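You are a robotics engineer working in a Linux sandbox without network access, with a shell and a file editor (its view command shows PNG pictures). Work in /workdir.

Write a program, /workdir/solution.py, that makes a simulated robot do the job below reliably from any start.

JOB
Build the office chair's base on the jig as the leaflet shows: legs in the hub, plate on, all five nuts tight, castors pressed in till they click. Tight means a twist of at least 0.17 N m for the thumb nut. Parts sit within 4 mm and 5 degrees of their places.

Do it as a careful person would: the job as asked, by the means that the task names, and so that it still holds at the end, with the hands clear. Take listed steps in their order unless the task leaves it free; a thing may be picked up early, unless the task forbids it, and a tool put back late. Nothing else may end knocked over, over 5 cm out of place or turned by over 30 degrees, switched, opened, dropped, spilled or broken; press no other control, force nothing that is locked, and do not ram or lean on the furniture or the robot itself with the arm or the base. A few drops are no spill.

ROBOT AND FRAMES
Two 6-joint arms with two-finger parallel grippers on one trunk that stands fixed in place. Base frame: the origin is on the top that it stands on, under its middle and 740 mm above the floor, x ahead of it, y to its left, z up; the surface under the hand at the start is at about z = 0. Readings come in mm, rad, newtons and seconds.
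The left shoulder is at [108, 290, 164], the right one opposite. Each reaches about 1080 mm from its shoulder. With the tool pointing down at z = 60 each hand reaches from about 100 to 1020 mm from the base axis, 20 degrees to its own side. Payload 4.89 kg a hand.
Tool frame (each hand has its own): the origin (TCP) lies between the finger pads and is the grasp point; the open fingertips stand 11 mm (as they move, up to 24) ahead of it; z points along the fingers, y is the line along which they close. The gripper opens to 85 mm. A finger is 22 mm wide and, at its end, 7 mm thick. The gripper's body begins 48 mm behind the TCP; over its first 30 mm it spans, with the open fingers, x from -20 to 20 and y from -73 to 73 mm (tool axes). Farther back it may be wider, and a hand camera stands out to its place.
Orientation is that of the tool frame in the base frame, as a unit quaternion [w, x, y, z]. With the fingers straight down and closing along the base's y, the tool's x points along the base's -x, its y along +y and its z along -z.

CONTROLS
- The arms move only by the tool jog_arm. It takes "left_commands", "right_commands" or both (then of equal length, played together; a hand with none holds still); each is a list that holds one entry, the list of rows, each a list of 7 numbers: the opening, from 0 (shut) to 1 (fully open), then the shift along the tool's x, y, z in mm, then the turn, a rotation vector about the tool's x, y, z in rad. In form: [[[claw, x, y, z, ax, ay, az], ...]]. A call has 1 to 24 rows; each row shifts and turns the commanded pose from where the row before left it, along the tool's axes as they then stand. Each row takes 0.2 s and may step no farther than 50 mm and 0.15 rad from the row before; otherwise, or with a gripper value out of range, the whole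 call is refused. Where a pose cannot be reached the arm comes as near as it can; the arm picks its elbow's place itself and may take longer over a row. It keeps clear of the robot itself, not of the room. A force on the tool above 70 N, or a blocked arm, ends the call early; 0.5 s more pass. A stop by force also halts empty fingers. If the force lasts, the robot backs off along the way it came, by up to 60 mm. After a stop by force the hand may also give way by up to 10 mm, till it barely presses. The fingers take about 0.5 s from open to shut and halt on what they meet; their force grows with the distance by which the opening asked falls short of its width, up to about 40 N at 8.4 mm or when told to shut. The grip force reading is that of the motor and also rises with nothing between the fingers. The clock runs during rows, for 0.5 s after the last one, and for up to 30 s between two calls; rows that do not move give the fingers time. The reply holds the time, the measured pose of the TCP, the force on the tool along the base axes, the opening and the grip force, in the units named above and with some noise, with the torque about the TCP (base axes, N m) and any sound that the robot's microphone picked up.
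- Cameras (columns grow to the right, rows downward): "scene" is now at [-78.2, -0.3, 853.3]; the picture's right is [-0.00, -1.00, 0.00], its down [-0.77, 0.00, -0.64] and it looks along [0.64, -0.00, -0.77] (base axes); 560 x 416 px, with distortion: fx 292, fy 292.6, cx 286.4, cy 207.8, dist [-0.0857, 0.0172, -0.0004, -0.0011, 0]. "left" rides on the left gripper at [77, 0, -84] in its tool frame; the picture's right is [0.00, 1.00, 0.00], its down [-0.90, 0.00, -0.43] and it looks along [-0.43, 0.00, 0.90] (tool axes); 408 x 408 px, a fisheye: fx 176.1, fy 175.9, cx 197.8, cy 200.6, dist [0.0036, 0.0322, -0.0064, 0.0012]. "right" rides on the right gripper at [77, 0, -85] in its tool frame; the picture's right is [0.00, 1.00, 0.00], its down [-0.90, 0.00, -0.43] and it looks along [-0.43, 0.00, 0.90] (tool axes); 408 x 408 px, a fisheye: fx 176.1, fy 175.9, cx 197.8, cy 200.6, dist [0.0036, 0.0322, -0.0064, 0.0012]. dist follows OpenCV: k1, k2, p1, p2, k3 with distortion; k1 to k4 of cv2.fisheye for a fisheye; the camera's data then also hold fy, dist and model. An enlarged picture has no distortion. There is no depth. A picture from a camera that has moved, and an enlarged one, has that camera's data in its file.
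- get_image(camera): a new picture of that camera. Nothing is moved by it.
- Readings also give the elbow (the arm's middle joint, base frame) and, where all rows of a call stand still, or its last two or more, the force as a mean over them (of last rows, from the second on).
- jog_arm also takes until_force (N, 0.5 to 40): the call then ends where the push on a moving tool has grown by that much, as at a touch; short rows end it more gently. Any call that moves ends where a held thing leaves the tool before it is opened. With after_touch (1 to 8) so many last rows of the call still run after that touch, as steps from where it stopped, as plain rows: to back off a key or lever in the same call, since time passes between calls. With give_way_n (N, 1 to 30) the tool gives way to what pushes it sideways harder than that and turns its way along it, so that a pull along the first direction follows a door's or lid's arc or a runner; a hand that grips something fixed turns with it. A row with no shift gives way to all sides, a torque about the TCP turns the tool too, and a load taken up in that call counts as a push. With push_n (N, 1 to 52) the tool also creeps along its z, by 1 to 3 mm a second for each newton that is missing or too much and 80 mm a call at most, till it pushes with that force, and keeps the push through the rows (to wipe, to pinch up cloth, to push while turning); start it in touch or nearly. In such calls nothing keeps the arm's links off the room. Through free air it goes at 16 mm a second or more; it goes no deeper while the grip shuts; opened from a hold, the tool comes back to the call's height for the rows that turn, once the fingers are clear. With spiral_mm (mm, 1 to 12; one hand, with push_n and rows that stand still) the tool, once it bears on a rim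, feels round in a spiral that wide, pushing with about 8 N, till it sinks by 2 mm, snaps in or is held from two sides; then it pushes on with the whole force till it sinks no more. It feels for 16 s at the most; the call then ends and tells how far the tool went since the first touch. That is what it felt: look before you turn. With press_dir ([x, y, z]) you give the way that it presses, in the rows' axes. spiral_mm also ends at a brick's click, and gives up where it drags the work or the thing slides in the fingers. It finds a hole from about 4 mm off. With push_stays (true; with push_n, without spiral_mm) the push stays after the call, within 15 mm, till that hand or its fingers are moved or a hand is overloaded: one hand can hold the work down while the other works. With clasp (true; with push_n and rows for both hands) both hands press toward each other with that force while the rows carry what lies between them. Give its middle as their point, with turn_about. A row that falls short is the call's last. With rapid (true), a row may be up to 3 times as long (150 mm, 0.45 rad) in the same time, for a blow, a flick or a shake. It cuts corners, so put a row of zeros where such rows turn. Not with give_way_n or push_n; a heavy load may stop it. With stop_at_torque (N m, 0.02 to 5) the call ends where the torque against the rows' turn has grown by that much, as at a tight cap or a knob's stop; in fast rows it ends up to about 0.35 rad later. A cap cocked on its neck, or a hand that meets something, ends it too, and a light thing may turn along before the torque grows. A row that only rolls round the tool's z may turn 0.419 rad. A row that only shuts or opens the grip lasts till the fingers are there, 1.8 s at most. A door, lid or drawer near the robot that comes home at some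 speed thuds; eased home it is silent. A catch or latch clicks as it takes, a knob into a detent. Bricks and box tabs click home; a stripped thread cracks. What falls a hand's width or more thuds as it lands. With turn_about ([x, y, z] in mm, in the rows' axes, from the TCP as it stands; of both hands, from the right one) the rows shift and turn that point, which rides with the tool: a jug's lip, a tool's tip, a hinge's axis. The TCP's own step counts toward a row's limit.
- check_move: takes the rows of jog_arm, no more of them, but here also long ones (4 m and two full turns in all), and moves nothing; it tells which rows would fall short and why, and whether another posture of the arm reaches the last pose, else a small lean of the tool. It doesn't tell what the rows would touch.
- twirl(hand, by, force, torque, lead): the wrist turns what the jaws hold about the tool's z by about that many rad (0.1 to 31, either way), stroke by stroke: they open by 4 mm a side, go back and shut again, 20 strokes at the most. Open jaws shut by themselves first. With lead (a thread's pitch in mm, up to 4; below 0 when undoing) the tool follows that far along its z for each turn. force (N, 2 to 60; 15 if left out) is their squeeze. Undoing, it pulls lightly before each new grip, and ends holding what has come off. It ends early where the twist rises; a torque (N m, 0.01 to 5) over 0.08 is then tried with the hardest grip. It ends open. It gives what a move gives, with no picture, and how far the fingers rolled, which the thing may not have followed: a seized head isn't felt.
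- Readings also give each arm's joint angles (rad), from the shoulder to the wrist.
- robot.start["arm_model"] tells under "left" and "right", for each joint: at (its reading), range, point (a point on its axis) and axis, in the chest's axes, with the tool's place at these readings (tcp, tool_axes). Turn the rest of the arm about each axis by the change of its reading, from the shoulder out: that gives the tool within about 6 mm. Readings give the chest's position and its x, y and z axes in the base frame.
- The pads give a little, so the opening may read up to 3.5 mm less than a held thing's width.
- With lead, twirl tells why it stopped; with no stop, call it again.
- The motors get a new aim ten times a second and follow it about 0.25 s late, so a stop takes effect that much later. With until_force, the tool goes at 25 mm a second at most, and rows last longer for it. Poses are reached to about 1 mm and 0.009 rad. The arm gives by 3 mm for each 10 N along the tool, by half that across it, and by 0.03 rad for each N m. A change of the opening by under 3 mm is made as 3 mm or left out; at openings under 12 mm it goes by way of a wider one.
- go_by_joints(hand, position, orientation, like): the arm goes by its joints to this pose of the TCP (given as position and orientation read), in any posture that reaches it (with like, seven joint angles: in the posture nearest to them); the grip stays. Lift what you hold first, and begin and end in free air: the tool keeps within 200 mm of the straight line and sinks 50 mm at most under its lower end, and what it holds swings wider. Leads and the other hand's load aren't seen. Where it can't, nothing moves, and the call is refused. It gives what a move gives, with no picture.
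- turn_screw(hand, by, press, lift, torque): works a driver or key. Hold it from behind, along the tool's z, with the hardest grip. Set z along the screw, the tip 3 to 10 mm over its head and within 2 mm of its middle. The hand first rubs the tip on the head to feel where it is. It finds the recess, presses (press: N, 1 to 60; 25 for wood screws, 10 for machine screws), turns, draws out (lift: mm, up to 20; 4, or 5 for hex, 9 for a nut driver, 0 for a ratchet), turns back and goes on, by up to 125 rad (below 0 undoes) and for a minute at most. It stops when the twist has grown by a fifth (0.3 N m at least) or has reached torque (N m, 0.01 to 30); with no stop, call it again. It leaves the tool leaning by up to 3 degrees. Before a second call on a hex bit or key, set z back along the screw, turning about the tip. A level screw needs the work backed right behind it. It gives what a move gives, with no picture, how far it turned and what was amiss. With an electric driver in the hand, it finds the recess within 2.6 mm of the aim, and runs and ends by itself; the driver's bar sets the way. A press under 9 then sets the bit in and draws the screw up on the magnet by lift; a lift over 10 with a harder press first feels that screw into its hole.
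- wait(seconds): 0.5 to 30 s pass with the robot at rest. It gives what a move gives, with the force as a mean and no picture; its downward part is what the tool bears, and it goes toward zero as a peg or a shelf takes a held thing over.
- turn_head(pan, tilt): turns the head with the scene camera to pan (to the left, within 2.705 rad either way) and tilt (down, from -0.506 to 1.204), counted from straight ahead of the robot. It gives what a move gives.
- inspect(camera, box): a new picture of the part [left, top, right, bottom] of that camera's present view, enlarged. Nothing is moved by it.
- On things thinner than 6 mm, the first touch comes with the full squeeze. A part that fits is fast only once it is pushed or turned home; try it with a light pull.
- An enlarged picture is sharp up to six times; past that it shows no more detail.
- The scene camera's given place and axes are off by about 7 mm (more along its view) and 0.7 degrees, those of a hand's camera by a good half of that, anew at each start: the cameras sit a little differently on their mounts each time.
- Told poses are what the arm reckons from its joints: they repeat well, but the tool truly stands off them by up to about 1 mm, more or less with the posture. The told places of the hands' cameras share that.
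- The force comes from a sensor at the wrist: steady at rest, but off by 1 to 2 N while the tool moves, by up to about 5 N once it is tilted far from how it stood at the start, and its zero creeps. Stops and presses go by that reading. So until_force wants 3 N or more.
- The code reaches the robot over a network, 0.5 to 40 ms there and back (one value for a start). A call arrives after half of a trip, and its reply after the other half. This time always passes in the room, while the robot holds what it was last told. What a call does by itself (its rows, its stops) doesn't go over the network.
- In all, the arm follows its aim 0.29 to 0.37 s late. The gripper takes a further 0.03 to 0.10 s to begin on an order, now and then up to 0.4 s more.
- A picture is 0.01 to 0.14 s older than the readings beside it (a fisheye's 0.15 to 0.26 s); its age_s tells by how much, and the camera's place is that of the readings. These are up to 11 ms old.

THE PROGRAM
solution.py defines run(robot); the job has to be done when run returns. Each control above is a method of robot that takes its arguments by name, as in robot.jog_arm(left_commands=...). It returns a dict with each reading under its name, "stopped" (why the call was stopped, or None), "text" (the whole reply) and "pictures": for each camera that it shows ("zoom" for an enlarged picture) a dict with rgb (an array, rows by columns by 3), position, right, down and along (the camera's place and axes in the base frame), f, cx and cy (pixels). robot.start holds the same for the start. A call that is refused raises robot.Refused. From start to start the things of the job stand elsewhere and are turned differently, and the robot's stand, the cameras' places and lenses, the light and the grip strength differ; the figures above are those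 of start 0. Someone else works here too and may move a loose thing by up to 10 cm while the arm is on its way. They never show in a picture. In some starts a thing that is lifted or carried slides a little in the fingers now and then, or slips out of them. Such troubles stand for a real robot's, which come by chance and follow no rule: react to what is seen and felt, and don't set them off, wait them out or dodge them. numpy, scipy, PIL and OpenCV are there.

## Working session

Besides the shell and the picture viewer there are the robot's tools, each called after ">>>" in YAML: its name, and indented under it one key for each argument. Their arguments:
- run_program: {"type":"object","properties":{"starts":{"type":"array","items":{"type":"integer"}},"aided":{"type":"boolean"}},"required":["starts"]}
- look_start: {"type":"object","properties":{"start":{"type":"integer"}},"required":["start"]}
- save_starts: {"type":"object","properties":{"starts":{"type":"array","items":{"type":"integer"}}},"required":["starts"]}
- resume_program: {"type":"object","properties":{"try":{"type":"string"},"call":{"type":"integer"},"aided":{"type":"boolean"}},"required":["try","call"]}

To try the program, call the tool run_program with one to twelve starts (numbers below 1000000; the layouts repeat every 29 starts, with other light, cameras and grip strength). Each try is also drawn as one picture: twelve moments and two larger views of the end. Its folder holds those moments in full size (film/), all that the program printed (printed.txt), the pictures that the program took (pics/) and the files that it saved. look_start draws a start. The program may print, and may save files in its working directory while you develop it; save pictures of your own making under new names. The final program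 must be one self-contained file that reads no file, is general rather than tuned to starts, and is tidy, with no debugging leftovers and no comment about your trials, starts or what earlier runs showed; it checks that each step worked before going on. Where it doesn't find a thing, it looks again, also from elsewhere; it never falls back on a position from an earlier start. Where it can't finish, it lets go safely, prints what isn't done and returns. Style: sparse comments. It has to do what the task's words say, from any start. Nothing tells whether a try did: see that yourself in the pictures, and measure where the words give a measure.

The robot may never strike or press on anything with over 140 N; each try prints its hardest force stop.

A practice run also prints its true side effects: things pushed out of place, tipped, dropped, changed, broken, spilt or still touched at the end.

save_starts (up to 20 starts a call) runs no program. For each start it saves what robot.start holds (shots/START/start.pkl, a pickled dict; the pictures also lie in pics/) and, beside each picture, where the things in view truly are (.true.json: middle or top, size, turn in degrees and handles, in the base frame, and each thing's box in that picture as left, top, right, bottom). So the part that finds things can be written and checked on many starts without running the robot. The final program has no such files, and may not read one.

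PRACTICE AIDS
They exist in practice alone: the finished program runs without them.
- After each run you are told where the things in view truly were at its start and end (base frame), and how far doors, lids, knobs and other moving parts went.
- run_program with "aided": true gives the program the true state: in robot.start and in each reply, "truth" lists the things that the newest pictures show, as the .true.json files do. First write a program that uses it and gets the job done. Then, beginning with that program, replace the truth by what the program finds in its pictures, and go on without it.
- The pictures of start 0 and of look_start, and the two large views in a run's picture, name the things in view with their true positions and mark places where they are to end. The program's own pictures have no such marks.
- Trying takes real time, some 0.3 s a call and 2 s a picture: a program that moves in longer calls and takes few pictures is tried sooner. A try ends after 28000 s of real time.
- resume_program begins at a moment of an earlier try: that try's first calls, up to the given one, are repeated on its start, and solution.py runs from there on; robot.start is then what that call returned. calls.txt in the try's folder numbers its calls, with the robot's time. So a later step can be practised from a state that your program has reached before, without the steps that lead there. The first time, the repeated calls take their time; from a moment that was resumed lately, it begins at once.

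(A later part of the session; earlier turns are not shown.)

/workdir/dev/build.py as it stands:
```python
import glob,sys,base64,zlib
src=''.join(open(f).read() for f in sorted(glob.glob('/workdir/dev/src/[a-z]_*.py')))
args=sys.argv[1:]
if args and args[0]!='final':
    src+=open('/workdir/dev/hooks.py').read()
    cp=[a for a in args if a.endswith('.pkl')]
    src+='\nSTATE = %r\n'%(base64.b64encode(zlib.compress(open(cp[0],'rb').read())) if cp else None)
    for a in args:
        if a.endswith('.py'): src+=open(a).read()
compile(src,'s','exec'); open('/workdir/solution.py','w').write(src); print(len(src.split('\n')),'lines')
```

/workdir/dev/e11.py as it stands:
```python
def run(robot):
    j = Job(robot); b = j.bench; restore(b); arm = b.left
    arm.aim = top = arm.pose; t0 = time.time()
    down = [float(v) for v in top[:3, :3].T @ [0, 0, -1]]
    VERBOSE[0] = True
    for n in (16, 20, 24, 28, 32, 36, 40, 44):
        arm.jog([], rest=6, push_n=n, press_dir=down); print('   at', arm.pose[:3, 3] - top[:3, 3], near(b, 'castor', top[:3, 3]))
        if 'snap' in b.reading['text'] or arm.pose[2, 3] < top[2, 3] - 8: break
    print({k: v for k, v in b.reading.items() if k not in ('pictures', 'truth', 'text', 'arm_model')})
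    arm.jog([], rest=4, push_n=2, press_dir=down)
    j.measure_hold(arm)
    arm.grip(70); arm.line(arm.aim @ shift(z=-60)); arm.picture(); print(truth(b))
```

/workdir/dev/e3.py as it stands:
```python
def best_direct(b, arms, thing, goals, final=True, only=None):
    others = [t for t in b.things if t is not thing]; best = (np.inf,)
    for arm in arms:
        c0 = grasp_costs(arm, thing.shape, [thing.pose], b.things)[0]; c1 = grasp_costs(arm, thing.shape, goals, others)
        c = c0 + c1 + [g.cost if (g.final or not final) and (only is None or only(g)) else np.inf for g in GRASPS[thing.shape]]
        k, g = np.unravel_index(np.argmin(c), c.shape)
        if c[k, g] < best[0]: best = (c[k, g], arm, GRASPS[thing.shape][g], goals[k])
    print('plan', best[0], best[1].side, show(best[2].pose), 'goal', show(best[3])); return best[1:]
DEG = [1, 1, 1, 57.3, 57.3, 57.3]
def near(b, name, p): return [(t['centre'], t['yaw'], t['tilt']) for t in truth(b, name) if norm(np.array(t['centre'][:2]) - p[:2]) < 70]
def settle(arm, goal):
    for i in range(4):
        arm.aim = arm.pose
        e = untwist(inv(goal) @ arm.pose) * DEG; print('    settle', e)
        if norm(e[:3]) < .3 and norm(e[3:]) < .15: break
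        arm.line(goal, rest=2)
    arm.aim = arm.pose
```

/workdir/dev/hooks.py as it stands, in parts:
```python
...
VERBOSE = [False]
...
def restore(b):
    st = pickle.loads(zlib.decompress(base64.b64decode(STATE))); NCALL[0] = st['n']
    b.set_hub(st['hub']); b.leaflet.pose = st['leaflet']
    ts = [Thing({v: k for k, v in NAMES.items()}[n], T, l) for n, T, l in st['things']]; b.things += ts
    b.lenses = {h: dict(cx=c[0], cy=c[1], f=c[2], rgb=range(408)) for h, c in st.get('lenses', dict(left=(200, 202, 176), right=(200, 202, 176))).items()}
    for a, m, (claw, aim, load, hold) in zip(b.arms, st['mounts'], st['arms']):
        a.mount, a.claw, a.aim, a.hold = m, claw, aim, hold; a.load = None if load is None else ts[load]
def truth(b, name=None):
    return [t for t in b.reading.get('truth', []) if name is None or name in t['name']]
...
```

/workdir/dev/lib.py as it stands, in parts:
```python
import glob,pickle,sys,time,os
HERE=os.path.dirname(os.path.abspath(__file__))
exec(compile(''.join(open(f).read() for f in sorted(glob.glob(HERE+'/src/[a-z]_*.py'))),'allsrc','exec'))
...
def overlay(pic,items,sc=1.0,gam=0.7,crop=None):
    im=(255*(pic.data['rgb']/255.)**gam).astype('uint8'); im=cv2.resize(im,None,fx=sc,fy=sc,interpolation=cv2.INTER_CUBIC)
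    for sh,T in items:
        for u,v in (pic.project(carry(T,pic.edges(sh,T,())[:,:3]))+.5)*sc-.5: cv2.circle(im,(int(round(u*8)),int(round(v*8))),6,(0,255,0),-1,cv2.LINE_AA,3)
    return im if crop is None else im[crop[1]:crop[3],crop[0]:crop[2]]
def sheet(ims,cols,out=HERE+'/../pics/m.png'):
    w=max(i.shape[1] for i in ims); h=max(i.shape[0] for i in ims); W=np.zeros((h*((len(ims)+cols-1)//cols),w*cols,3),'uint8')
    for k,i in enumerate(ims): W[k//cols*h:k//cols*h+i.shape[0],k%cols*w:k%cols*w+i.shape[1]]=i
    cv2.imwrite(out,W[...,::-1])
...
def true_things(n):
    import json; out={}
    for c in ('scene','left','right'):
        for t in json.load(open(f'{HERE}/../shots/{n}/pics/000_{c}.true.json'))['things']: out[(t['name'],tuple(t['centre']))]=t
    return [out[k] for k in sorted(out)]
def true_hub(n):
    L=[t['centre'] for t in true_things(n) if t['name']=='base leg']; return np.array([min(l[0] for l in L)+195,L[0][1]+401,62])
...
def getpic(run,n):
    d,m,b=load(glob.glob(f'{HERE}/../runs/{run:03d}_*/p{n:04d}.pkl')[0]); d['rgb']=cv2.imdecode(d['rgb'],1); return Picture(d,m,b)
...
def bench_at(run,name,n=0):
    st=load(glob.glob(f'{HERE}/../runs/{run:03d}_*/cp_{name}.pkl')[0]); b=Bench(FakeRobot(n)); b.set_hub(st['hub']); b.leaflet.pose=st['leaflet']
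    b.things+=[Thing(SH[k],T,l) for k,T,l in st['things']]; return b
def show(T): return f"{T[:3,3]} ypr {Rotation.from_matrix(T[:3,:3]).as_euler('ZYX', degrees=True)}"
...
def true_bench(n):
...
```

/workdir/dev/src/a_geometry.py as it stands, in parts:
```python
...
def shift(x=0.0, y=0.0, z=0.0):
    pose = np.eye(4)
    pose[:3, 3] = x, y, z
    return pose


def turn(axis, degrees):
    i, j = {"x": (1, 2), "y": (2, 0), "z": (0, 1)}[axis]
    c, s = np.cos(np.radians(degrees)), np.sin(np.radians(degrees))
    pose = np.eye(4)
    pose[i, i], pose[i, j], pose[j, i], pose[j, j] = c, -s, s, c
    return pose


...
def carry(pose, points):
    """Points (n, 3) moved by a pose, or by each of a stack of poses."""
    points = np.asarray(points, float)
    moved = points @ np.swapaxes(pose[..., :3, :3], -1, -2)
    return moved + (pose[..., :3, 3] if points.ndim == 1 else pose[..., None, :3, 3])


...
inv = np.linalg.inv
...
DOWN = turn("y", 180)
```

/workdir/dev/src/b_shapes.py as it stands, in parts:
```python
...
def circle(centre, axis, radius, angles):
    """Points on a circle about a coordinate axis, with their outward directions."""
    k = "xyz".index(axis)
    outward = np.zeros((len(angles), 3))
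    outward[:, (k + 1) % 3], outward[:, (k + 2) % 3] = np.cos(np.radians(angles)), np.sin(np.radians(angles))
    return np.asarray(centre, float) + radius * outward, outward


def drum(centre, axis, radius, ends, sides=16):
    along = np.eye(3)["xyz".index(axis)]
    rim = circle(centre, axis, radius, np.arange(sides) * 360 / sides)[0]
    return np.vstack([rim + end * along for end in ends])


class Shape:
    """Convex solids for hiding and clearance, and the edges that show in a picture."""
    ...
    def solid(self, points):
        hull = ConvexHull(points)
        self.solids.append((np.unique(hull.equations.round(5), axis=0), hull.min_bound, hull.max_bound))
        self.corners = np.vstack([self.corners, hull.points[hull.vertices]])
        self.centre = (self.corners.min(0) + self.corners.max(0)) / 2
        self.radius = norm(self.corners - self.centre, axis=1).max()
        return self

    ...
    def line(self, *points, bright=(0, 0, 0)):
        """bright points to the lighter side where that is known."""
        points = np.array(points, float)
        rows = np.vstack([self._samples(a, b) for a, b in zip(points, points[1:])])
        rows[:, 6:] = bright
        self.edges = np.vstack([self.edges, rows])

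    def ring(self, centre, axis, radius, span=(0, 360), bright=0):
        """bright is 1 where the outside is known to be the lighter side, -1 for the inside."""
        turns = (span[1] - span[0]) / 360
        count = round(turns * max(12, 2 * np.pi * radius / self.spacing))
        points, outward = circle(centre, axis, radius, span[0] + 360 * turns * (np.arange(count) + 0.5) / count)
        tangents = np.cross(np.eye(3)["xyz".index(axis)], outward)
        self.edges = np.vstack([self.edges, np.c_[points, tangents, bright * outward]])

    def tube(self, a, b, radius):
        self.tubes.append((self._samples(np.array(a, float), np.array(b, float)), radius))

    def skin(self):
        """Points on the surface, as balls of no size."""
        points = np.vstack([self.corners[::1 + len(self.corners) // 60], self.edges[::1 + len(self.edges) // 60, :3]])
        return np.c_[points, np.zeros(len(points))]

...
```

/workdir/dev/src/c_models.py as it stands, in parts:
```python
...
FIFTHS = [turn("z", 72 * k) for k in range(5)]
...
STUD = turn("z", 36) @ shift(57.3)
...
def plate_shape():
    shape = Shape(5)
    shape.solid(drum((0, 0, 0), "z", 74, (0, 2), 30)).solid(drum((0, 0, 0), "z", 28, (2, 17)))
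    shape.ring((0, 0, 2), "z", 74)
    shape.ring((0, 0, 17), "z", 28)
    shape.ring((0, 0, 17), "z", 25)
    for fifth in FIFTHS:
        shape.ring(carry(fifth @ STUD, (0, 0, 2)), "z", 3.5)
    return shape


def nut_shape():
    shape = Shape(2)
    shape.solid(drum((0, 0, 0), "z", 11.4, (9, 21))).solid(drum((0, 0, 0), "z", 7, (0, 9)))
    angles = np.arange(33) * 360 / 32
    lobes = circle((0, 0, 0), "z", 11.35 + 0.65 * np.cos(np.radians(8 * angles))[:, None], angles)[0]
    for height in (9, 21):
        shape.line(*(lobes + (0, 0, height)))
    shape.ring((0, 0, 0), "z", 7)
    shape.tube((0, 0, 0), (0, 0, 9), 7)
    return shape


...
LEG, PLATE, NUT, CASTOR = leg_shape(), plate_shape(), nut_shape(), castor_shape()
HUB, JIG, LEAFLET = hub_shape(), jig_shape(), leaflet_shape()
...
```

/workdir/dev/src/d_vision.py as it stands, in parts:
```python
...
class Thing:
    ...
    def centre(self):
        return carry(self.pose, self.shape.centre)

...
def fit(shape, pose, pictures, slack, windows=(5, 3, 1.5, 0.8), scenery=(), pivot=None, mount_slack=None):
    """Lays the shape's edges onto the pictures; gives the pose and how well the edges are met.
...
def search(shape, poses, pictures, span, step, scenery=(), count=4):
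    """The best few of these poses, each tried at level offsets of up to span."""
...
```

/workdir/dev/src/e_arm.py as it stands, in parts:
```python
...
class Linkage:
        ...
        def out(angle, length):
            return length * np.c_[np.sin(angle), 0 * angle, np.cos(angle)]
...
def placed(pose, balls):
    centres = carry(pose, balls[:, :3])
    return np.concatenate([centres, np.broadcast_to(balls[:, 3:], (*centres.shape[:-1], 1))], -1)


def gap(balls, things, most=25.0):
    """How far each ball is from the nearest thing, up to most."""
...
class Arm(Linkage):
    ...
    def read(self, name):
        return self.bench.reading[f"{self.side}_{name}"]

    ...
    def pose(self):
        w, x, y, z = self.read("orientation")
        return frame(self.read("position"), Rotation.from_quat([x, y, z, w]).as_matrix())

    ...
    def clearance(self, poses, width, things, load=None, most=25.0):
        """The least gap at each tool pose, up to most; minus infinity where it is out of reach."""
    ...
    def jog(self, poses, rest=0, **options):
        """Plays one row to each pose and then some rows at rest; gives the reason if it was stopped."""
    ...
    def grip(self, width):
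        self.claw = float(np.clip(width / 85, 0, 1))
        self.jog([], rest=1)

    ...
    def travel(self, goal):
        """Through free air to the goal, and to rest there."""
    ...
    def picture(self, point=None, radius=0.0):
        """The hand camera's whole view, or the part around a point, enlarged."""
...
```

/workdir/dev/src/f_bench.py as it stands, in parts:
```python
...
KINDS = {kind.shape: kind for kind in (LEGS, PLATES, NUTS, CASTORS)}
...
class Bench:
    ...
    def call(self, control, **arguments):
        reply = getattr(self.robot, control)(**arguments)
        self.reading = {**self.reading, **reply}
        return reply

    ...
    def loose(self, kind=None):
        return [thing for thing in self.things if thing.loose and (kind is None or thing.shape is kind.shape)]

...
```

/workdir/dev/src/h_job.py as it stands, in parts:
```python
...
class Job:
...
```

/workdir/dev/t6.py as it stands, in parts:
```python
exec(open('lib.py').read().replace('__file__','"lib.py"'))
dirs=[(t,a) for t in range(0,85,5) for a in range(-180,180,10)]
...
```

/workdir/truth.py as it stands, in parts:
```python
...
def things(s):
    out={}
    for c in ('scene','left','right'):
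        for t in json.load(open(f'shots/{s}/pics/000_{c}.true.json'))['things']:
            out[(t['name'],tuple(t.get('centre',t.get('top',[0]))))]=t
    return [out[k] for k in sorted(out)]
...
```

```bash
cd /workdir/dev; cat > t7.py <<'EOF'
exec(open('lib.py').read().replace('__file__','"lib.py"'))
ims=[]
ps=[getpic(15,n) for n in (143,145)]
T=shift(502,526,0)@turn('z',-79.2)
f=fit(NUT,shift(499.54,525.48,1)@turn('z',-79.2),ps,(3,3,2,1,1,10),(3,2,1,.6)); print(show(f.pose),f.share)
for p in ps: ims.append(cv2.resize(overlay(p,[(NUT,f.pose)],1.5,.6),(420,420)))
for r,n in ((15,152),(15,160),(15,169),(15,155)):
    p=getpic(r,n); ims.append(cv2.resize(overlay(p,[],1,.6),(420,420)))
sheet(ims,3)
EOF
python3 t7.py
```

```text
[500.23 525.21   0.95] ypr [-79.55   0.67  -0.65] 0.6272528171539307
```

View /workdir/pics/m.png

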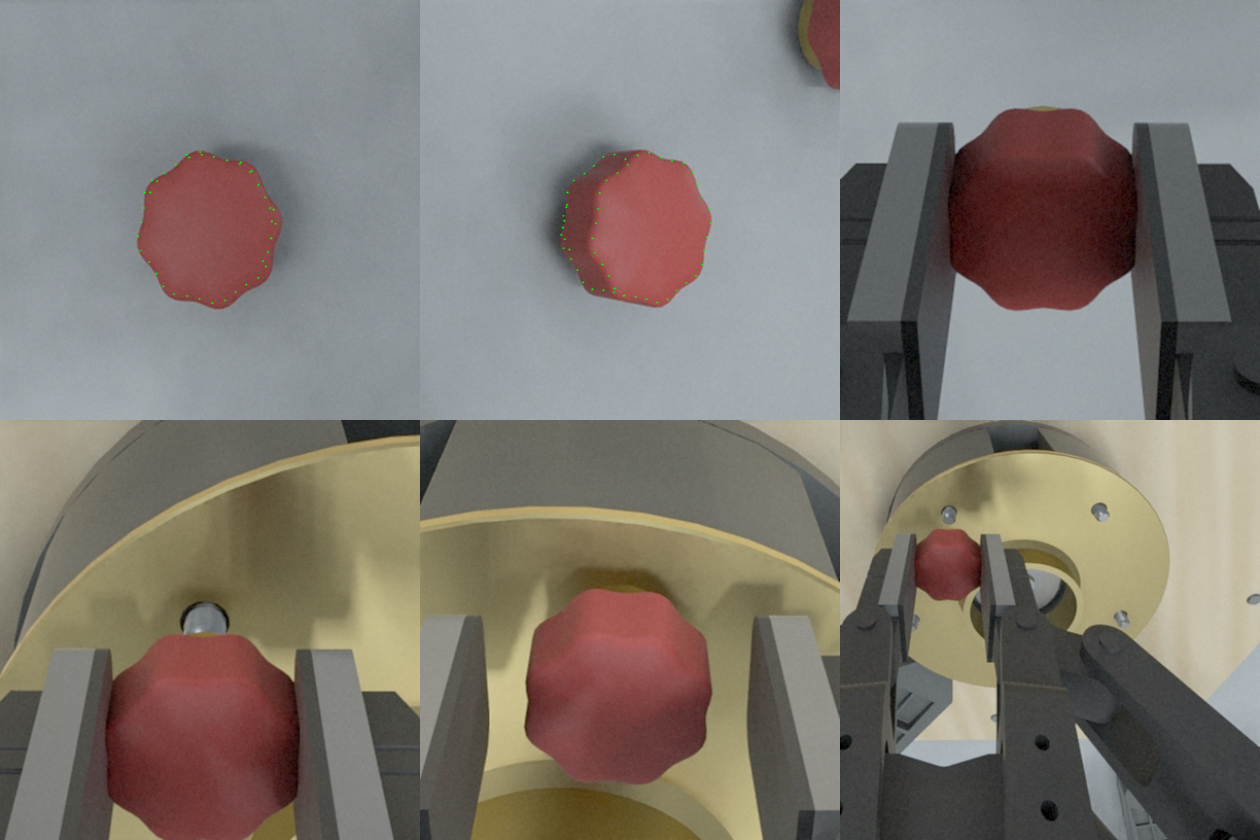

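```bash
cd /workdir/dev; grep -h "recognise thumb" ../runs/010*/printed.txt | cut -c1-200; cat > t8.py <<'EOF'
exec(open('lib.py').read().replace('__file__','"lib.py"'))
import re
def nut(r,a,lo,c):
    shape = Shape(2)
    shape.solid(drum((0, 0, 0), "z", r-a*.3, (lo, 21))).solid(drum((0, 0, 0), "z", c, (0, lo)))
    angles = np.arange(33) * 360 / 32
    lobes = circle((0, 0, 0), "z", r + a * np.cos(np.radians(8 * angles))[:, None], angles)[0]
    for height in (lo, 21): shape.line(*(lobes + (0, 0, height)))
    shape.ring((0, 0, 0), "z", c); shape.tube((0, 0, 0), (0, 0, lo), c)
    return shape
sets=[([getpic(15,n) for n in (143,145,147)],shift(500.2,525.2,1)@turn('z',-79.5))]
for l in open(glob.glob('../runs/010*/printed.txt')[0]):
    m=re.search(r'recognise thumb nut pic \[(\d+)\].*-> \[(.*?)\] \[(.*?)\] ypr \[(.*?)\]',l)
    if m:
        p=[float(x) for x in m[3].split()]; y=[float(x) for x in m[4].split()]
        sets.append(([getpic(10,int(m[1]))],shift(*p[:2],1)@turn('z',y[0])))
def score(*par):
    sh=nut(*par); out=[]
    for ps,T in sets:
        out.append(max((fit(sh,T@turn('z',a),ps,(3,3,.3,.5,.5,10),(2,1,.6)) for a in (0,22)),key=lambda f:f.evidence))
    return np.round([f.share for f in out],2), round(sum(f.evidence for f in out))
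for r in (11.35,11.7,12,12.3):
    for a in (.4,.65): print(r,a,score(r,a,9,7))
for lo in (7,8,9,10,11):
    for c in (7,8.5,10): print(lo,c,score(12,.5,lo,c))
ims=[cv2.resize(overlay(ps[0],[],1,.6),(300,300)) for ps,T in sets[1:]]; sheet(ims,3)
EOF
python3 t8.py
```

```text
  recognise thumb nut pic [24] at [688.67 343.54  18.  ] -> [689.77 344.78  10.72] [690.2  344.49   0.24] ypr [152.52   2.81   0.37] 0.91 0.4s
  recognise thumb nut pic [25] at [630.32 354.69  18.  ] -> [631.52 355.66  10.85] [631.99 355.63   0.36] ypr [-53.69  -1.65   1.97] 0.79 0.4s
  recognise thumb nut pic [26] at [465.59 574.63  18.  ] -> [465.05 576.19  11.44] [464.94 576.06   0.94] ypr [151.93  -0.21   0.88] 0.83 0.4s
  recognise thumb nut pic [27] at [444.86 340.63  18.  ] -> [445.21 340.82  11.91] [445.42 340.56   1.41] ypr [-29.73  -1.7   -0.64] 0.82 0.4s
  recognise thumb nut pic [28] at [500.67 523.95  18.  ] -> [500.44 524.93  11.4 ] [500.26 524.66   0.91] ypr [56.55  1.82  0.04] 0.76 0.4s
11.35 0.4 (array([0.57, 0.85, 0.79, 0.73, 0.76, 0.7 ]), 100)
11.35 0.65 (array([0.64, 0.86, 0.76, 0.76, 0.73, 0.67]), 110)
11.7 0.4 (array([0.72, 0.86, 0.95, 0.94, 0.94, 0.9 ]), 162)
11.7 0.65 (array([0.78, 0.88, 0.91, 0.92, 0.92, 0.9 ]), 170)
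12 0.4 (array([0.72, 0.74, 0.73, 0.8 , 0.75, 0.86]), 122)
12 0.65 (array([0.75, 0.72, 0.74, 0.75, 0.73, 0.86]), 122)
12.3 0.4 (array([0.55, 0.6 , 0.65, 0.58, 0.65, 0.71]), 55)
12.3 0.65 (array([0.49, 0.57, 0.66, 0.54, 0.7 , 0.71]), 52)
7 7 (array([0.79, 0.48, 0.65, 0.71, 0.63, 0.62]), 77)
7 8.5 (array([0.78, 0.47, 0.54, 0.71, 0.63, 0.62]), 72)
7 10 (array([0.77, 0.52, 0.66, 0.69, 0.61, 0.62]), 88)
8 7 (array([0.75, 0.54, 0.57, 0.71, 0.73, 0.76]), 86)
8 8.5 (array([0.73, 0.45, 0.66, 0.71, 0.64, 0.76]), 84)
8 10 (array([0.69, 0.47, 0.48, 0.74, 0.73, 0.73]), 84)
9 7 (array([0.73, 0.74, 0.73, 0.76, 0.73, 0.84]), 119)
9 8.5 (array([0.74, 0.6 , 0.72, 0.76, 0.74, 0.84]), 118)
9 10 (array([0.71, 0.66, 0.64, 0.8 , 0.72, 0.75]), 123)
10 7 (array([0.76, 0.81, 0.72, 0.92, 0.8 , 0.84]), 140)
10 8.5 (array([0.77, 0.73, 0.68, 0.92, 0.78, 0.84]), 140)
10 10 (array([0.73, 0.82, 0.74, 0.89, 0.72, 0.82]), 155)
11 7 (array([0.81, 0.87, 0.85, 0.85, 0.94, 0.82]), 157)
11 8.5 (array([0.8 , 0.75, 0.81, 0.84, 0.88, 0.82]), 156)
11 10 (array([0.77, 0.86, 0.81, 0.84, 0.76, 0.81]), 169)
```

View /workdir/pics/m.png

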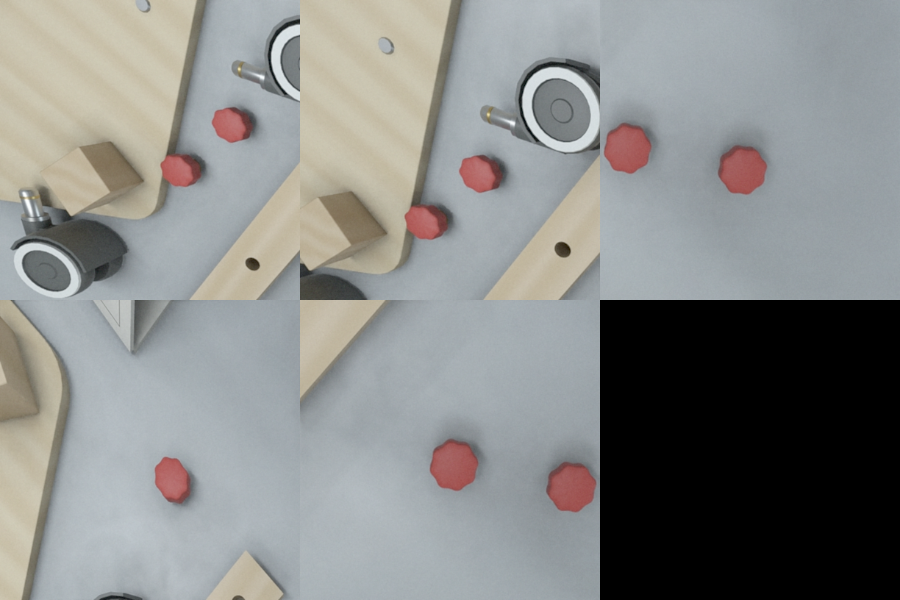

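```bash
cd /workdir/dev; python3 - <<'EOF'
import re
p='src/c_models.py'; s=open(p).read()
s=s.replace('''    shape.solid(drum((0, 0, 0), "z", 11.4, (9, 21))).solid(drum((0, 0, 0), "z", 7, (0, 9)))''','''    shape.solid(drum((0, 0, 0), "z", 11.6, (9.5, 21))).solid(drum((0, 0, 0), "z", 6.7, (0, 9.5)))''')
s=s.replace('11.35 + 0.65 *','11.75 + 0.55 *').replace('for height in (9, 21):','for height in (9.5, 21):')
s=s.replace('''    shape.ring((0, 0, 0), "z", 7)
    shape.tube((0, 0, 0), (0, 0, 9), 7)''','''    shape.ring((0, 0, 0), "z", 6.7)
    shape.tube((0, 0, 0), (0, 0, 9.5), 6.7)''')
s=s.replace('74, (0, 2), 30)).solid(drum((0, 0, 0), "z", 28, (2, 17)))','74, (0, 3), 30)).solid(drum((0, 0, 0), "z", 28, (3, 17)))').replace('shape.ring((0, 0, 2), "z", 74)','shape.ring((0, 0, 3), "z", 74)').replace('carry(fifth @ STUD, (0, 0, 2))','carry(fifth @ STUD, (0, 0, 3))')
open(p,'w').write(s)
EOF
cat > e12.py <<'EOF'
def run(robot):
    j = Job(robot); b = j.bench; restore(b); arm = b.left
    arm.aim = arm.pose; top = arm.pose; t0 = time.time(); VERBOSE[0] = True
    print(arm.joints)
    arm.line(shift(1.5, 0, 0) @ top, rest=1); arm.aim = arm.pose
    arm.line(shift(1.5, 0, -8) @ top, stride=1, rest=0, until_force=3)
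    arm.jog([], rest=4, push_n=5)
    arm.jog([], rest=5, give_way_n=1)
    print(near(b, 'nut', top[:3, 3]))
    arm.grip(36); here = arm.pose
    arm.line(shift(z=20) @ here); b.call('wait', seconds=3); arm.picture(top[:3, 3] - (0, 0, 30), 30); print(near(b, 'nut', top[:3, 3]))
    arm.line(shift(0.7, 0.7, 0) @ here, stride=5, rest=1)
    r = b.call('twirl', hand='left', by=31, lead=1.0, torque=0.27); print(near(b, 'nut', top[:3, 3]), time.time() - t0)
    r = b.call('twirl', hand='left', by=31, lead=1.0, torque=0.27); print(near(b, 'nut', top[:3, 3]), time.time() - t0)
    print({k: v for k, v in r.items() if k not in ('pictures', 'truth', 'text', 'arm_model')})
    arm.aim = arm.pose; arm.line(shift(z=60) @ arm.aim); arm.load = None
    b.things.pop([t.shape is NUT and t.centre[2] > 60 for t in b.things].index(True))
    arm.claw = 0
    P = b.leaflet.pose @ shift(-151, 150, 263)
    for a in (0, 180, 90, -90):
        T = P @ shift(25, 0, 12) @ turn('z', a) @ DOWN
        if arm.clearance(T[None], 0, b.things)[0] > 0: break
    print(a, arm.clearance(T[None], 0, b.things))
    arm.travel(shift(z=60) @ T); arm.picture(); print(truth(b, 'leaflet'))
    arm.line(T, rest=1)
    arm.line(shift(-30) @ T, stride=1, until_force=4); print(inv(b.leaflet.pose) @ arm.pose); arm.picture(); print(truth(b, 'leaflet'))
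    arm.line(shift(20, 0, 60) @ T); arm.picture(); print(truth(b, 'leaflet'))
EOF
python3 build.py e3.py e12.py ../runs/015_start0/cp_over.pkl
```

```text
1166 lines
```

>>> resume_program:
  try: "015_start0"
  call: 159
  aided: true

```text
start 0: the program ran to its end; ended at 431 s after 21 calls; force stops 0; side effects: none; picture: runs/020_start0/film.png
truly, at the start (base frame, mm): base leg middle [790.0, -306.0, 17.0], turned 90.0 degrees; base leg middle [710.0, -306.0, 17.0], turned 90.0 degrees; base leg middle [630.0, -306.0, 17.0], turned 90.0 degrees; base leg middle [550.0, -306.0, 17.0], turned 90.0 degrees; base leg middle [470.0, -306.0, 17.0], turned 90.0 degrees; clamp plate middle [833.0, 612.0, 9.0], turned 4.0 degrees; twin-wheel castor middle [876.0, 476.0, 24.0], turned -68.0 degrees; thumb nut middle [632.0, 356.0, 11.0], turned -167.0 degrees; twin-wheel castor middle [308.0, 387.0, 24.0], turned -107.0 degrees; thumb nut middle [466.0, 577.0, 11.0], turned -141.0 degrees; twin-wheel castor middle [802.0, 313.0, 24.0], turned 127.0 degrees; thumb nut middle [502.0, 526.0, 11.0], turned -102.0 degrees; twin-wheel castor middle [681.0, 544.0, 24.0], turned -8.0 degrees; thumb nut middle [691.0, 346.0, 11.0], turned 41.0 degrees; twin-wheel castor middle [557.0, 368.0, 24.0], turned -153.0 degrees; thumb nut middle [446.0, 341.0, 11.0], turned -142.0 degrees
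truly, at the end (base frame, mm): base leg middle [790.0, -306.0, 17.0], turned 90.0 degrees; base leg middle [710.0, -306.0, 17.0], turned 90.0 degrees; base leg middle [630.0, -306.0, 17.0], turned 90.0 degrees; base leg middle [540.0, 5.0, 51.0], turned -144.0 degrees; base leg middle [713.0, -53.0, 51.0], turned -72.0 degrees; clamp plate middle [665.0, 96.0, 71.0], turned -54.0 degrees; twin-wheel castor middle [876.0, 476.0, 24.0], turned -68.0 degrees; thumb nut middle [632.0, 356.0, 11.0], turned -167.0 degrees; twin-wheel castor middle [308.0, 387.0, 24.0], turned -107.0 degrees; thumb nut middle [466.0, 577.0, 11.0], turned -141.0 degrees; twin-wheel castor middle [802.0, 313.0, 24.0], turned 127.0 degrees; thumb nut middle [647.0, 149.0, 76.0], turned 100.0 degrees; twin-wheel castor middle [681.0, 544.0, 24.0], turned -8.0 degrees; thumb nut middle [691.0, 346.0, 11.0], turned 41.0 degrees; twin-wheel castor middle [557.0, 368.0, 24.0], turned -153.0 degrees; thumb nut middle [446.0, 341.0, 11.0], turned -142.0 degrees
1.0], 162.0, 0)]
  #168 t=288.8 jog_arm {} p=[649.4, 149.5, 103.6] F=[0.0, 0.0, 0.7] T=[0.01, 0.0, 0.01] w=35.9 g=0.1 []
  #169 t=350.2 twirl {'hand': 'left', 'by': 31, 'lead': 1.0, 'torque': 0.27} p=[647.3, 148.7, 101.9] F=[0.3, 0.1, 0.2] T=[-0.01, 0.02, 0.02] w=35.9 g=0.0 ['fingers rolled: 16.581', 'strokes: 6']
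[([647.0, 149.0, 78.0], -69.0, 0)] 88.5023500919342
  #170 t=412.0 twirl {'hand': 'left', 'by': 31, 'lead': 1.0, 'torque': 0.27} p=[646.8, 148.7, 99.8] F=[0.5, 0.2, 0.0] T=[-0.03, 0.07, 0.01] w=35.9 g=0.1 ['fingers rolled: 15.882', 'strokes: 6']
[([647.0, 149.0, 76.0], 100.0, 0)] 168.00001978874207
{'stopped': None, 'time': 412.0, 'left_position': [646.8, 148.7, 99.8], 'left_orientation': [0.0, 0.995, 0.101, -0.005], 'left_ft_force': [0.5, 0.2, 0.0], 'left_mean force': [0.42, 0.08, -0.03], 'left_ft_torque': [-0.03, 0.07, 0.01], 'left_gripper_width': 35.9, 'left_grasp_force': 0.1, 'left_joint angles': [0.223, 0.48, 0.0, 1.62, 2.091, 1.567, -2.716], 'left_elbow': [250.0, 370.0, 541.1], 'right_position': [406.4, -302.4, 388.0], 'right_orientation': [-0.001, 0.024, 1.0, -0.002], 'right_ft_force': [-0.3, 0.1, 0.6], 'right_mean force': [0.13, -0.1, 0.55], 'right_ft_torque': [-0.02, -0.07, 0.0], 'right_gripper_width': 85.3, 'right_grasp_force': 0.0, 'right_joint angles': [-0.045, -0.349, 0.0, 1.749, 1.398, 1.574, 0.0], 'right_elbow': [-85.1, -405.9, 563.1], 'chest position': [0.1, 0.0, 163.8], 'chest axes': [[1.0, 0.0, 0.0], [0.0, 1.0, 0.0], [0.0, 0.0, 1.0]], 'head pan, tilt': [-0.003, 0.88], 'fingers rolled': 15.882, 'strokes': 6}
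  #171 t=413.5 jog_arm {} p=[646.3, 148.8, 159.5] F=[0.4, 0.0, -0.1] T=[-0.01, 0.06, -0.01] w=35.9 g=0.0 []
0 [6.66]
  #172 t=418.9 jog_arm {} p=[280.0, 221.7, 334.4] F=[0.5, -0.1, 0.1] T=[0.02, 0.06, -0.02] w=0.0 g=32.6 []
  #173 t=420.0 jog_arm {} p=[280.1, 221.7, 334.3] F=[0.6, 0.0, -0.1] T=[0.0, 0.08, -0.02] w=0.0 g=32.2 []
[]
  #175 t=421.5 jog_arm {} p=[280.3, 222.4, 274.4] F=[0.2, -0.2, 0.6] T=[0.02, 0.03, 0.01] w=0.0 g=32.0 []
  #176 t=427.0 jog_arm {'until_force': 4} p=[256.1, 221.8, 275.0] F=[1.5, -0.1, 1.0] T=[0.01, 0.08, 0.01] w=0.0 g=32.1 []
  #177 t=429.1 jog_arm {'until_force': 4} p=[249.2, 221.8, 274.9] F=[1.1, -0.1, 0.4] T=[0.03, 0.05, 0.03] w=0.0 g=32.1 []
[[  -1.      0.     -0.   -157.46]
 [   0.      1.     -0.    147.85]
 [   0.     -0.     -1.    274.32]
 [   0.      0.      0.      1.  ]]
[]
  #179 t=430.6 jog_arm {} p=[299.2, 221.7, 334.5] F=[0.0, 0.0, -0.1] T=[-0.01, -0.02, -0.02] w=0.0 g=32.1 []
[]
```

```bash
cd /workdir; cat runs/020_start0/printed.txt | cut -c1-1200
```

```text
[ 0.22  0.47  1.61  2.08  1.57 -1.68]
  #160 t=276.0 jog_arm {} p=[649.3, 149.3, 108.8] F=[0.2, -0.2, 0.2] T=[0.03, 0.02, 0.01] w=24.4 g=39.7 []
  #161 t=277.7 jog_arm {'until_force': 3} p=[647.5, 149.5, 104.8] F=[-3.0, 0.4, 1.0] T=[0.02, 0.1, 0.0] w=24.4 g=39.3 ["stopped in row 6 (left hand): the force on the tool changed by as much as was asked; the commanded pose now lies on the row's line, as far along as the tool got"]
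  #162 t=279.1 jog_arm {'push_n': 5} p=[647.5, 149.4, 104.8] F=[-4.5, 3.8, 3.8] T=[0.03, 0.07, -0.01] w=24.4 g=39.5 []
  #163 t=280.8 jog_arm {'give_way_n': 1} p=[647.5, 149.4, 104.8] F=[-4.5, 3.5, 3.5] T=[0.06, 0.08, -0.02] w=24.4 g=39.9 []
[([647.0, 149.0, 81.0], 162.0, 0)]
  #164 t=282.3 jog_arm {} p=[647.5, 149.5, 104.8] F=[0.6, -0.1, 0.1] T=[0.02, 0.07, 0.0] w=35.9 g=0.0 []
  #165 t=283.4 jog_arm {} p=[648.5, 149.6, 123.3] F=[0.4, -0.5, -0.6] T=[0.07, 0.03, -0.02] w=35.9 g=0.0 []
  #166 t=286.9 wait {'seconds': 3} p=[406.4, -302.4, 388.0] F=[0.1, -0.3, 0.4] T=[0.04, 0.01, 0.0] w=85.3 g=0.0 []
[([647.0, 149.0, 81.0], 162.0, 0)]
  #168 t=288.8 jog_arm {} p=[649.4, 149.5, 103.6] F=[0.0, 0.0, 0.7] T=[0.01, 0.0, 0.01] w=35.9 g=0.1 []
  #169 t=350.2 twirl {'hand': 'left', 'by': 31, 'lead': 1.0, 'torque': 0.27} p=[647.3, 148.7, 101.9] F=[0.3, 0.1, 0.2] T=[-0.01, 0.02, 0.02] w=35.9 g=0.0 ['fingers rolled: 16.581', 'strokes: 6']
[([647.0, 149.0, 78.0], -69.0, 0)] 88.5023500919342
  #170 t=412.0 twirl {'hand': 'left', 'by': 31, 'lead': 1.0, 'torque': 0.27} p=[646.8, 148.7, 99.8] F=[0.5, 0.2, 0.0] T=[-0.03, 0.07, 0.01] w=35.9 g=0.1 ['fingers rolled: 15.882', 'strokes: 6']
[([647.0, 149.0, 76.0], 100.0, 0)] 168.00001978874207
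{'stopped': None, 'time': 412.0, 'left_position': [646.8, 148.7, 99.8], 'left_orientation': [0.0, 0.995, 0.101, -0.005], 'left_ft_force': [0.5, 0.2, 0.0], 'left_mean force': [0.42, 0.08, -0.03], 'left_ft_torque': [-0.03, 0.07, 0.01], 'left_gripper_width': 35.9, 'left_grasp_force': 0.1, 'left_joint angles': [0.223, 0.48, 0.0, 1.62, 2.091, 1.567, -2.716], 'left_elbow': [250.0, 370.0, 541.1], 'right_position': [406.4, -302.4, 388.0], 'right_orientation': [-0.001, 0.024, 1.0, -0.002], 'right_ft_force': [-0.3, 0.1, 0.6], 'right_mean force': [0.13, -0.1, 0.55], 'right_ft_torque': [-0.02, -0.07, 0.0], 'right_gripper_width': 85.3, 'right_grasp_force': 0.0, 'right_joint angles': [-0.045, -0.349, 0.0, 1.749, 1.398, 1.574, 0.0], 'right_elbow': [-85.1, -405.9, 563.1], 'chest position': [0.1, 0.0, 163.8], 'chest axes': [[1.0, 0.0, 0.0], [0.0, 1.0, 0.0], [0.0, 0.0, 1.0]], 'head pan, tilt': [-0.003, 0.88], 'fingers rolled': 15.882, 'strokes': 6}
  #171 t=413.5 jog_arm {} p=[646.3, 148.8, 159.5] F=[0.4, 0.0, -0.1] T=[-0.01, 0.06, -0.01] w=35.9 g=0.0 []
0 [6.66]
  #172 t=418.9 jog_arm {} p=[280.0, 221.7, 334.4] F=[0.5, -0.1, 0.1] T=[0.02, 0.06, -0.02] w=0.0 g=32.6 []
  #173 t=420.0 jog_arm {} p=[280.1, 221.7, 334.3] F=[0.6, 0.0, -0.1] T=[0.0, 0.08, -0.02] w=0.0 g=32.2 []
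[]
  #175 t=421.5 jog_arm {} p=[280.3, 222.4, 274.4] F=[0.2, -0.2, 0.6] T=[0.02, 0.03, 0.01] w=0.0 g=32.0 []
  #176 t=427.0 jog_arm {'until_force': 4} p=[256.1, 221.8, 275.0] F=[1.5, -0.1, 1.0] T=[0.01, 0.08, 0.01] w=0.0 g=32.1 []
  #177 t=429.1 jog_arm {'until_force': 4} p=[249.2, 221.8, 274.9] F=[1.1, -0.1, 0.4] T=[0.03, 0.05, 0.03] w=0.0 g=32.1 []
[[  -1.      0.     -0.   -157.46]
 [   0.      1.     -0.    147.85]
 [   0.     -0.     -1.    274.32]
 [   0.      0.      0.      1.  ]]
[]
  #179 t=430.6 jog_arm {} p=[299.2, 221.7, 334.5] F=[0.0, 0.0, -0.1] T=[-0.01, -0.02, -0.02] w=0.0 g=32.1 []
[]
```

```bash
cd /workdir/dev; cat > t9.py <<'EOF'
exec(open('lib.py').read().replace('__file__','"lib.py"'))
b=bench_at(15,'over')
sheet([overlay(getpic(20,n),[(LEAFLET,b.leaflet.pose)],1.1,.7) for n in (174,178,180)],3)
EOF
python3 t9.py
```

```text
(no output)
```

View /workdir/pics/m.png

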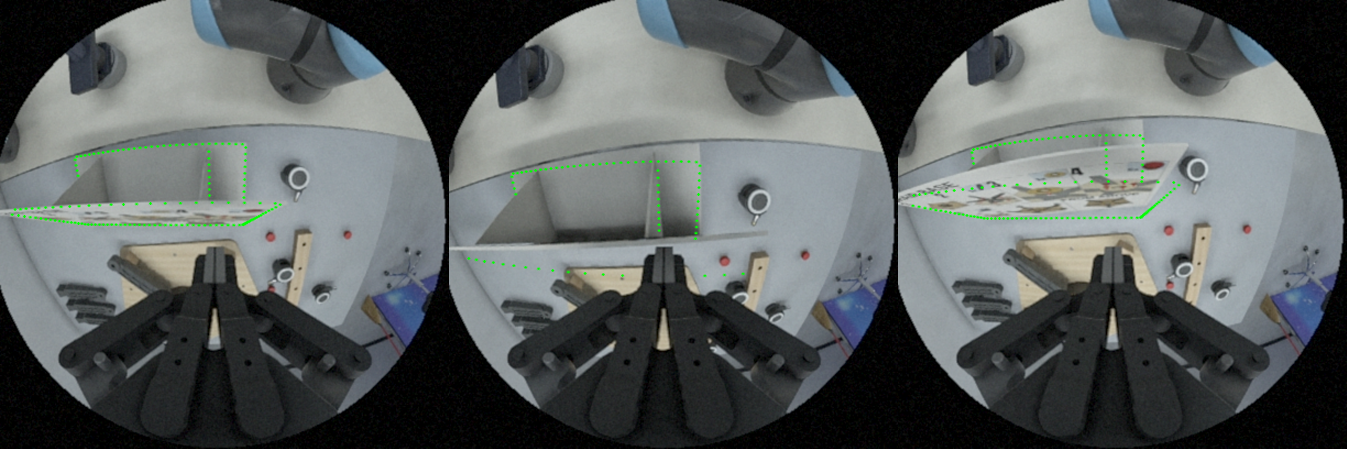

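```bash
cd /workdir/dev; cat > t10.py <<'EOF'
exec(open('lib.py').read().replace('__file__','"lib.py"'))
for n in range(18):
    H=true_hub(n); b=true_bench(n); legs=[Thing(LEG,b.hub.pose@k) for k in FIFTHS]
    odd=[(t['name'][-6:],list(np.round(np.array(t['centre'])-(H[0],H[1],0))),t['yaw'],t['tilt']) for t in true_things(n) if ('castor' in t['name'] and (t['tilt']!=90 or t['centre'][2]!=24)) or ('nut' in t['name'] and (t['tilt'] or t['centre'][2]!=11)) or ('plate' in t['name'] and (t['tilt'] or t['centre'][2]!=9))]
    near=[(KINDS[t.shape].name,round(gap(placed(t.pose,t.shape.skin()),legs,80.).min())) for t in b.loose() if t.shape is not LEG and gap(placed(t.pose,t.shape.skin()),legs,80.).min()<60]
    P=np.array([t.centre for t in b.loose() if t.shape is not LEG])-H
    print(n,H[:2],len(b.loose()),str(odd).replace('np.float64','').replace('(','').replace(')',''),near,P.min(0)[:2].round(),P.max(0)[:2].round())
EOF
python3 t10.py
```

```text
0 [665.  95.] 16 [] [('thumb nut', 34), ('castor', 29)] [-357.  218.] [211. 517.]
1 [615. -55.] 16 [] [('castor', 31)] [-239.  180.] [192. 529.]
2 [615.  45.] 16 [] [('thumb nut', 59), ('castor', 24), ('castor', 32)] [-257.  181.] [214. 589.]
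3 [665.  45.] 16 [] [('castor', 26)] [-312.  179.] [265. 586.]
4 [715.  -5.] 16 [] [('thumb nut', 37), ('castor', 16)] [-365.  177.] [246. 511.]
5 [665. -55.] 16 [] [('thumb nut', 38), ('castor', 33)] [-332.  175.] [220. 582.]
6 [765.  -5.] 16 [] [('castor', 29), ('castor', 16)] [-337.  218.] [234. 553.]
7 [765.  -5.] 16 [] [('castor', 38)] [-327.  185.] [214. 588.]
8 [665. -55.] 16 [] [('thumb nut', 36), ('thumb nut', 42), ('castor', 14)] [-245.  129.] [237. 582.]
9 [715.  45.] 16 [] [('thumb nut', 58), ('thumb nut', 57), ('castor', 12), ('castor', 30)] [-306.  223.] [135. 521.]
10 [665.  45.] 16 ['castor', [-100.0, 175.0, 27.0], -91.0, 30, 'castor', [124.0, 179.0, 27.0], -157.0, 30] [('castor', 24), ('castor', 5)] [-202.  175.] [198. 554.]
11 [665.  45.] 16 ['castor', [-190.0, 316.0, 41.0], 132.0, 2] [('thumb nut', 45), ('castor', 30)] [-285.  209.] [221. 528.]
12 [ 715. -105.] 16 [] [('castor', 16)] [-339.  151.] [215. 570.]
13 [ 615. -105.] 16 [] [('castor', 27), ('castor', 18), ('castor', 29)] [-353.  197.] [232. 509.]
14 [665.  45.] 16 [] [('thumb nut', 36), ('castor', 54)] [-328.  242.] [127. 545.]
15 [615.  -5.] 16 [] [('castor', 22), ('castor', 10), ('castor', 54)] [-317.  200.] [186. 516.]
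16 [665.  -5.] 16 ['castor', [157.0, 425.0, 25.0], -19.0, 83] [('castor', 10)] [-320.  131.] [209. 575.]
17 [715.  45.] 16 ['castor', [-109.0, 184.0, 27.0], -109.0, 30, 'castor', [182.0, 119.0, 27.0], -135.0, 30] [('thumb nut', 37), ('castor', 29), ('castor', 10), ('castor', 60)] [-177.  119.] [209. 538.]
```

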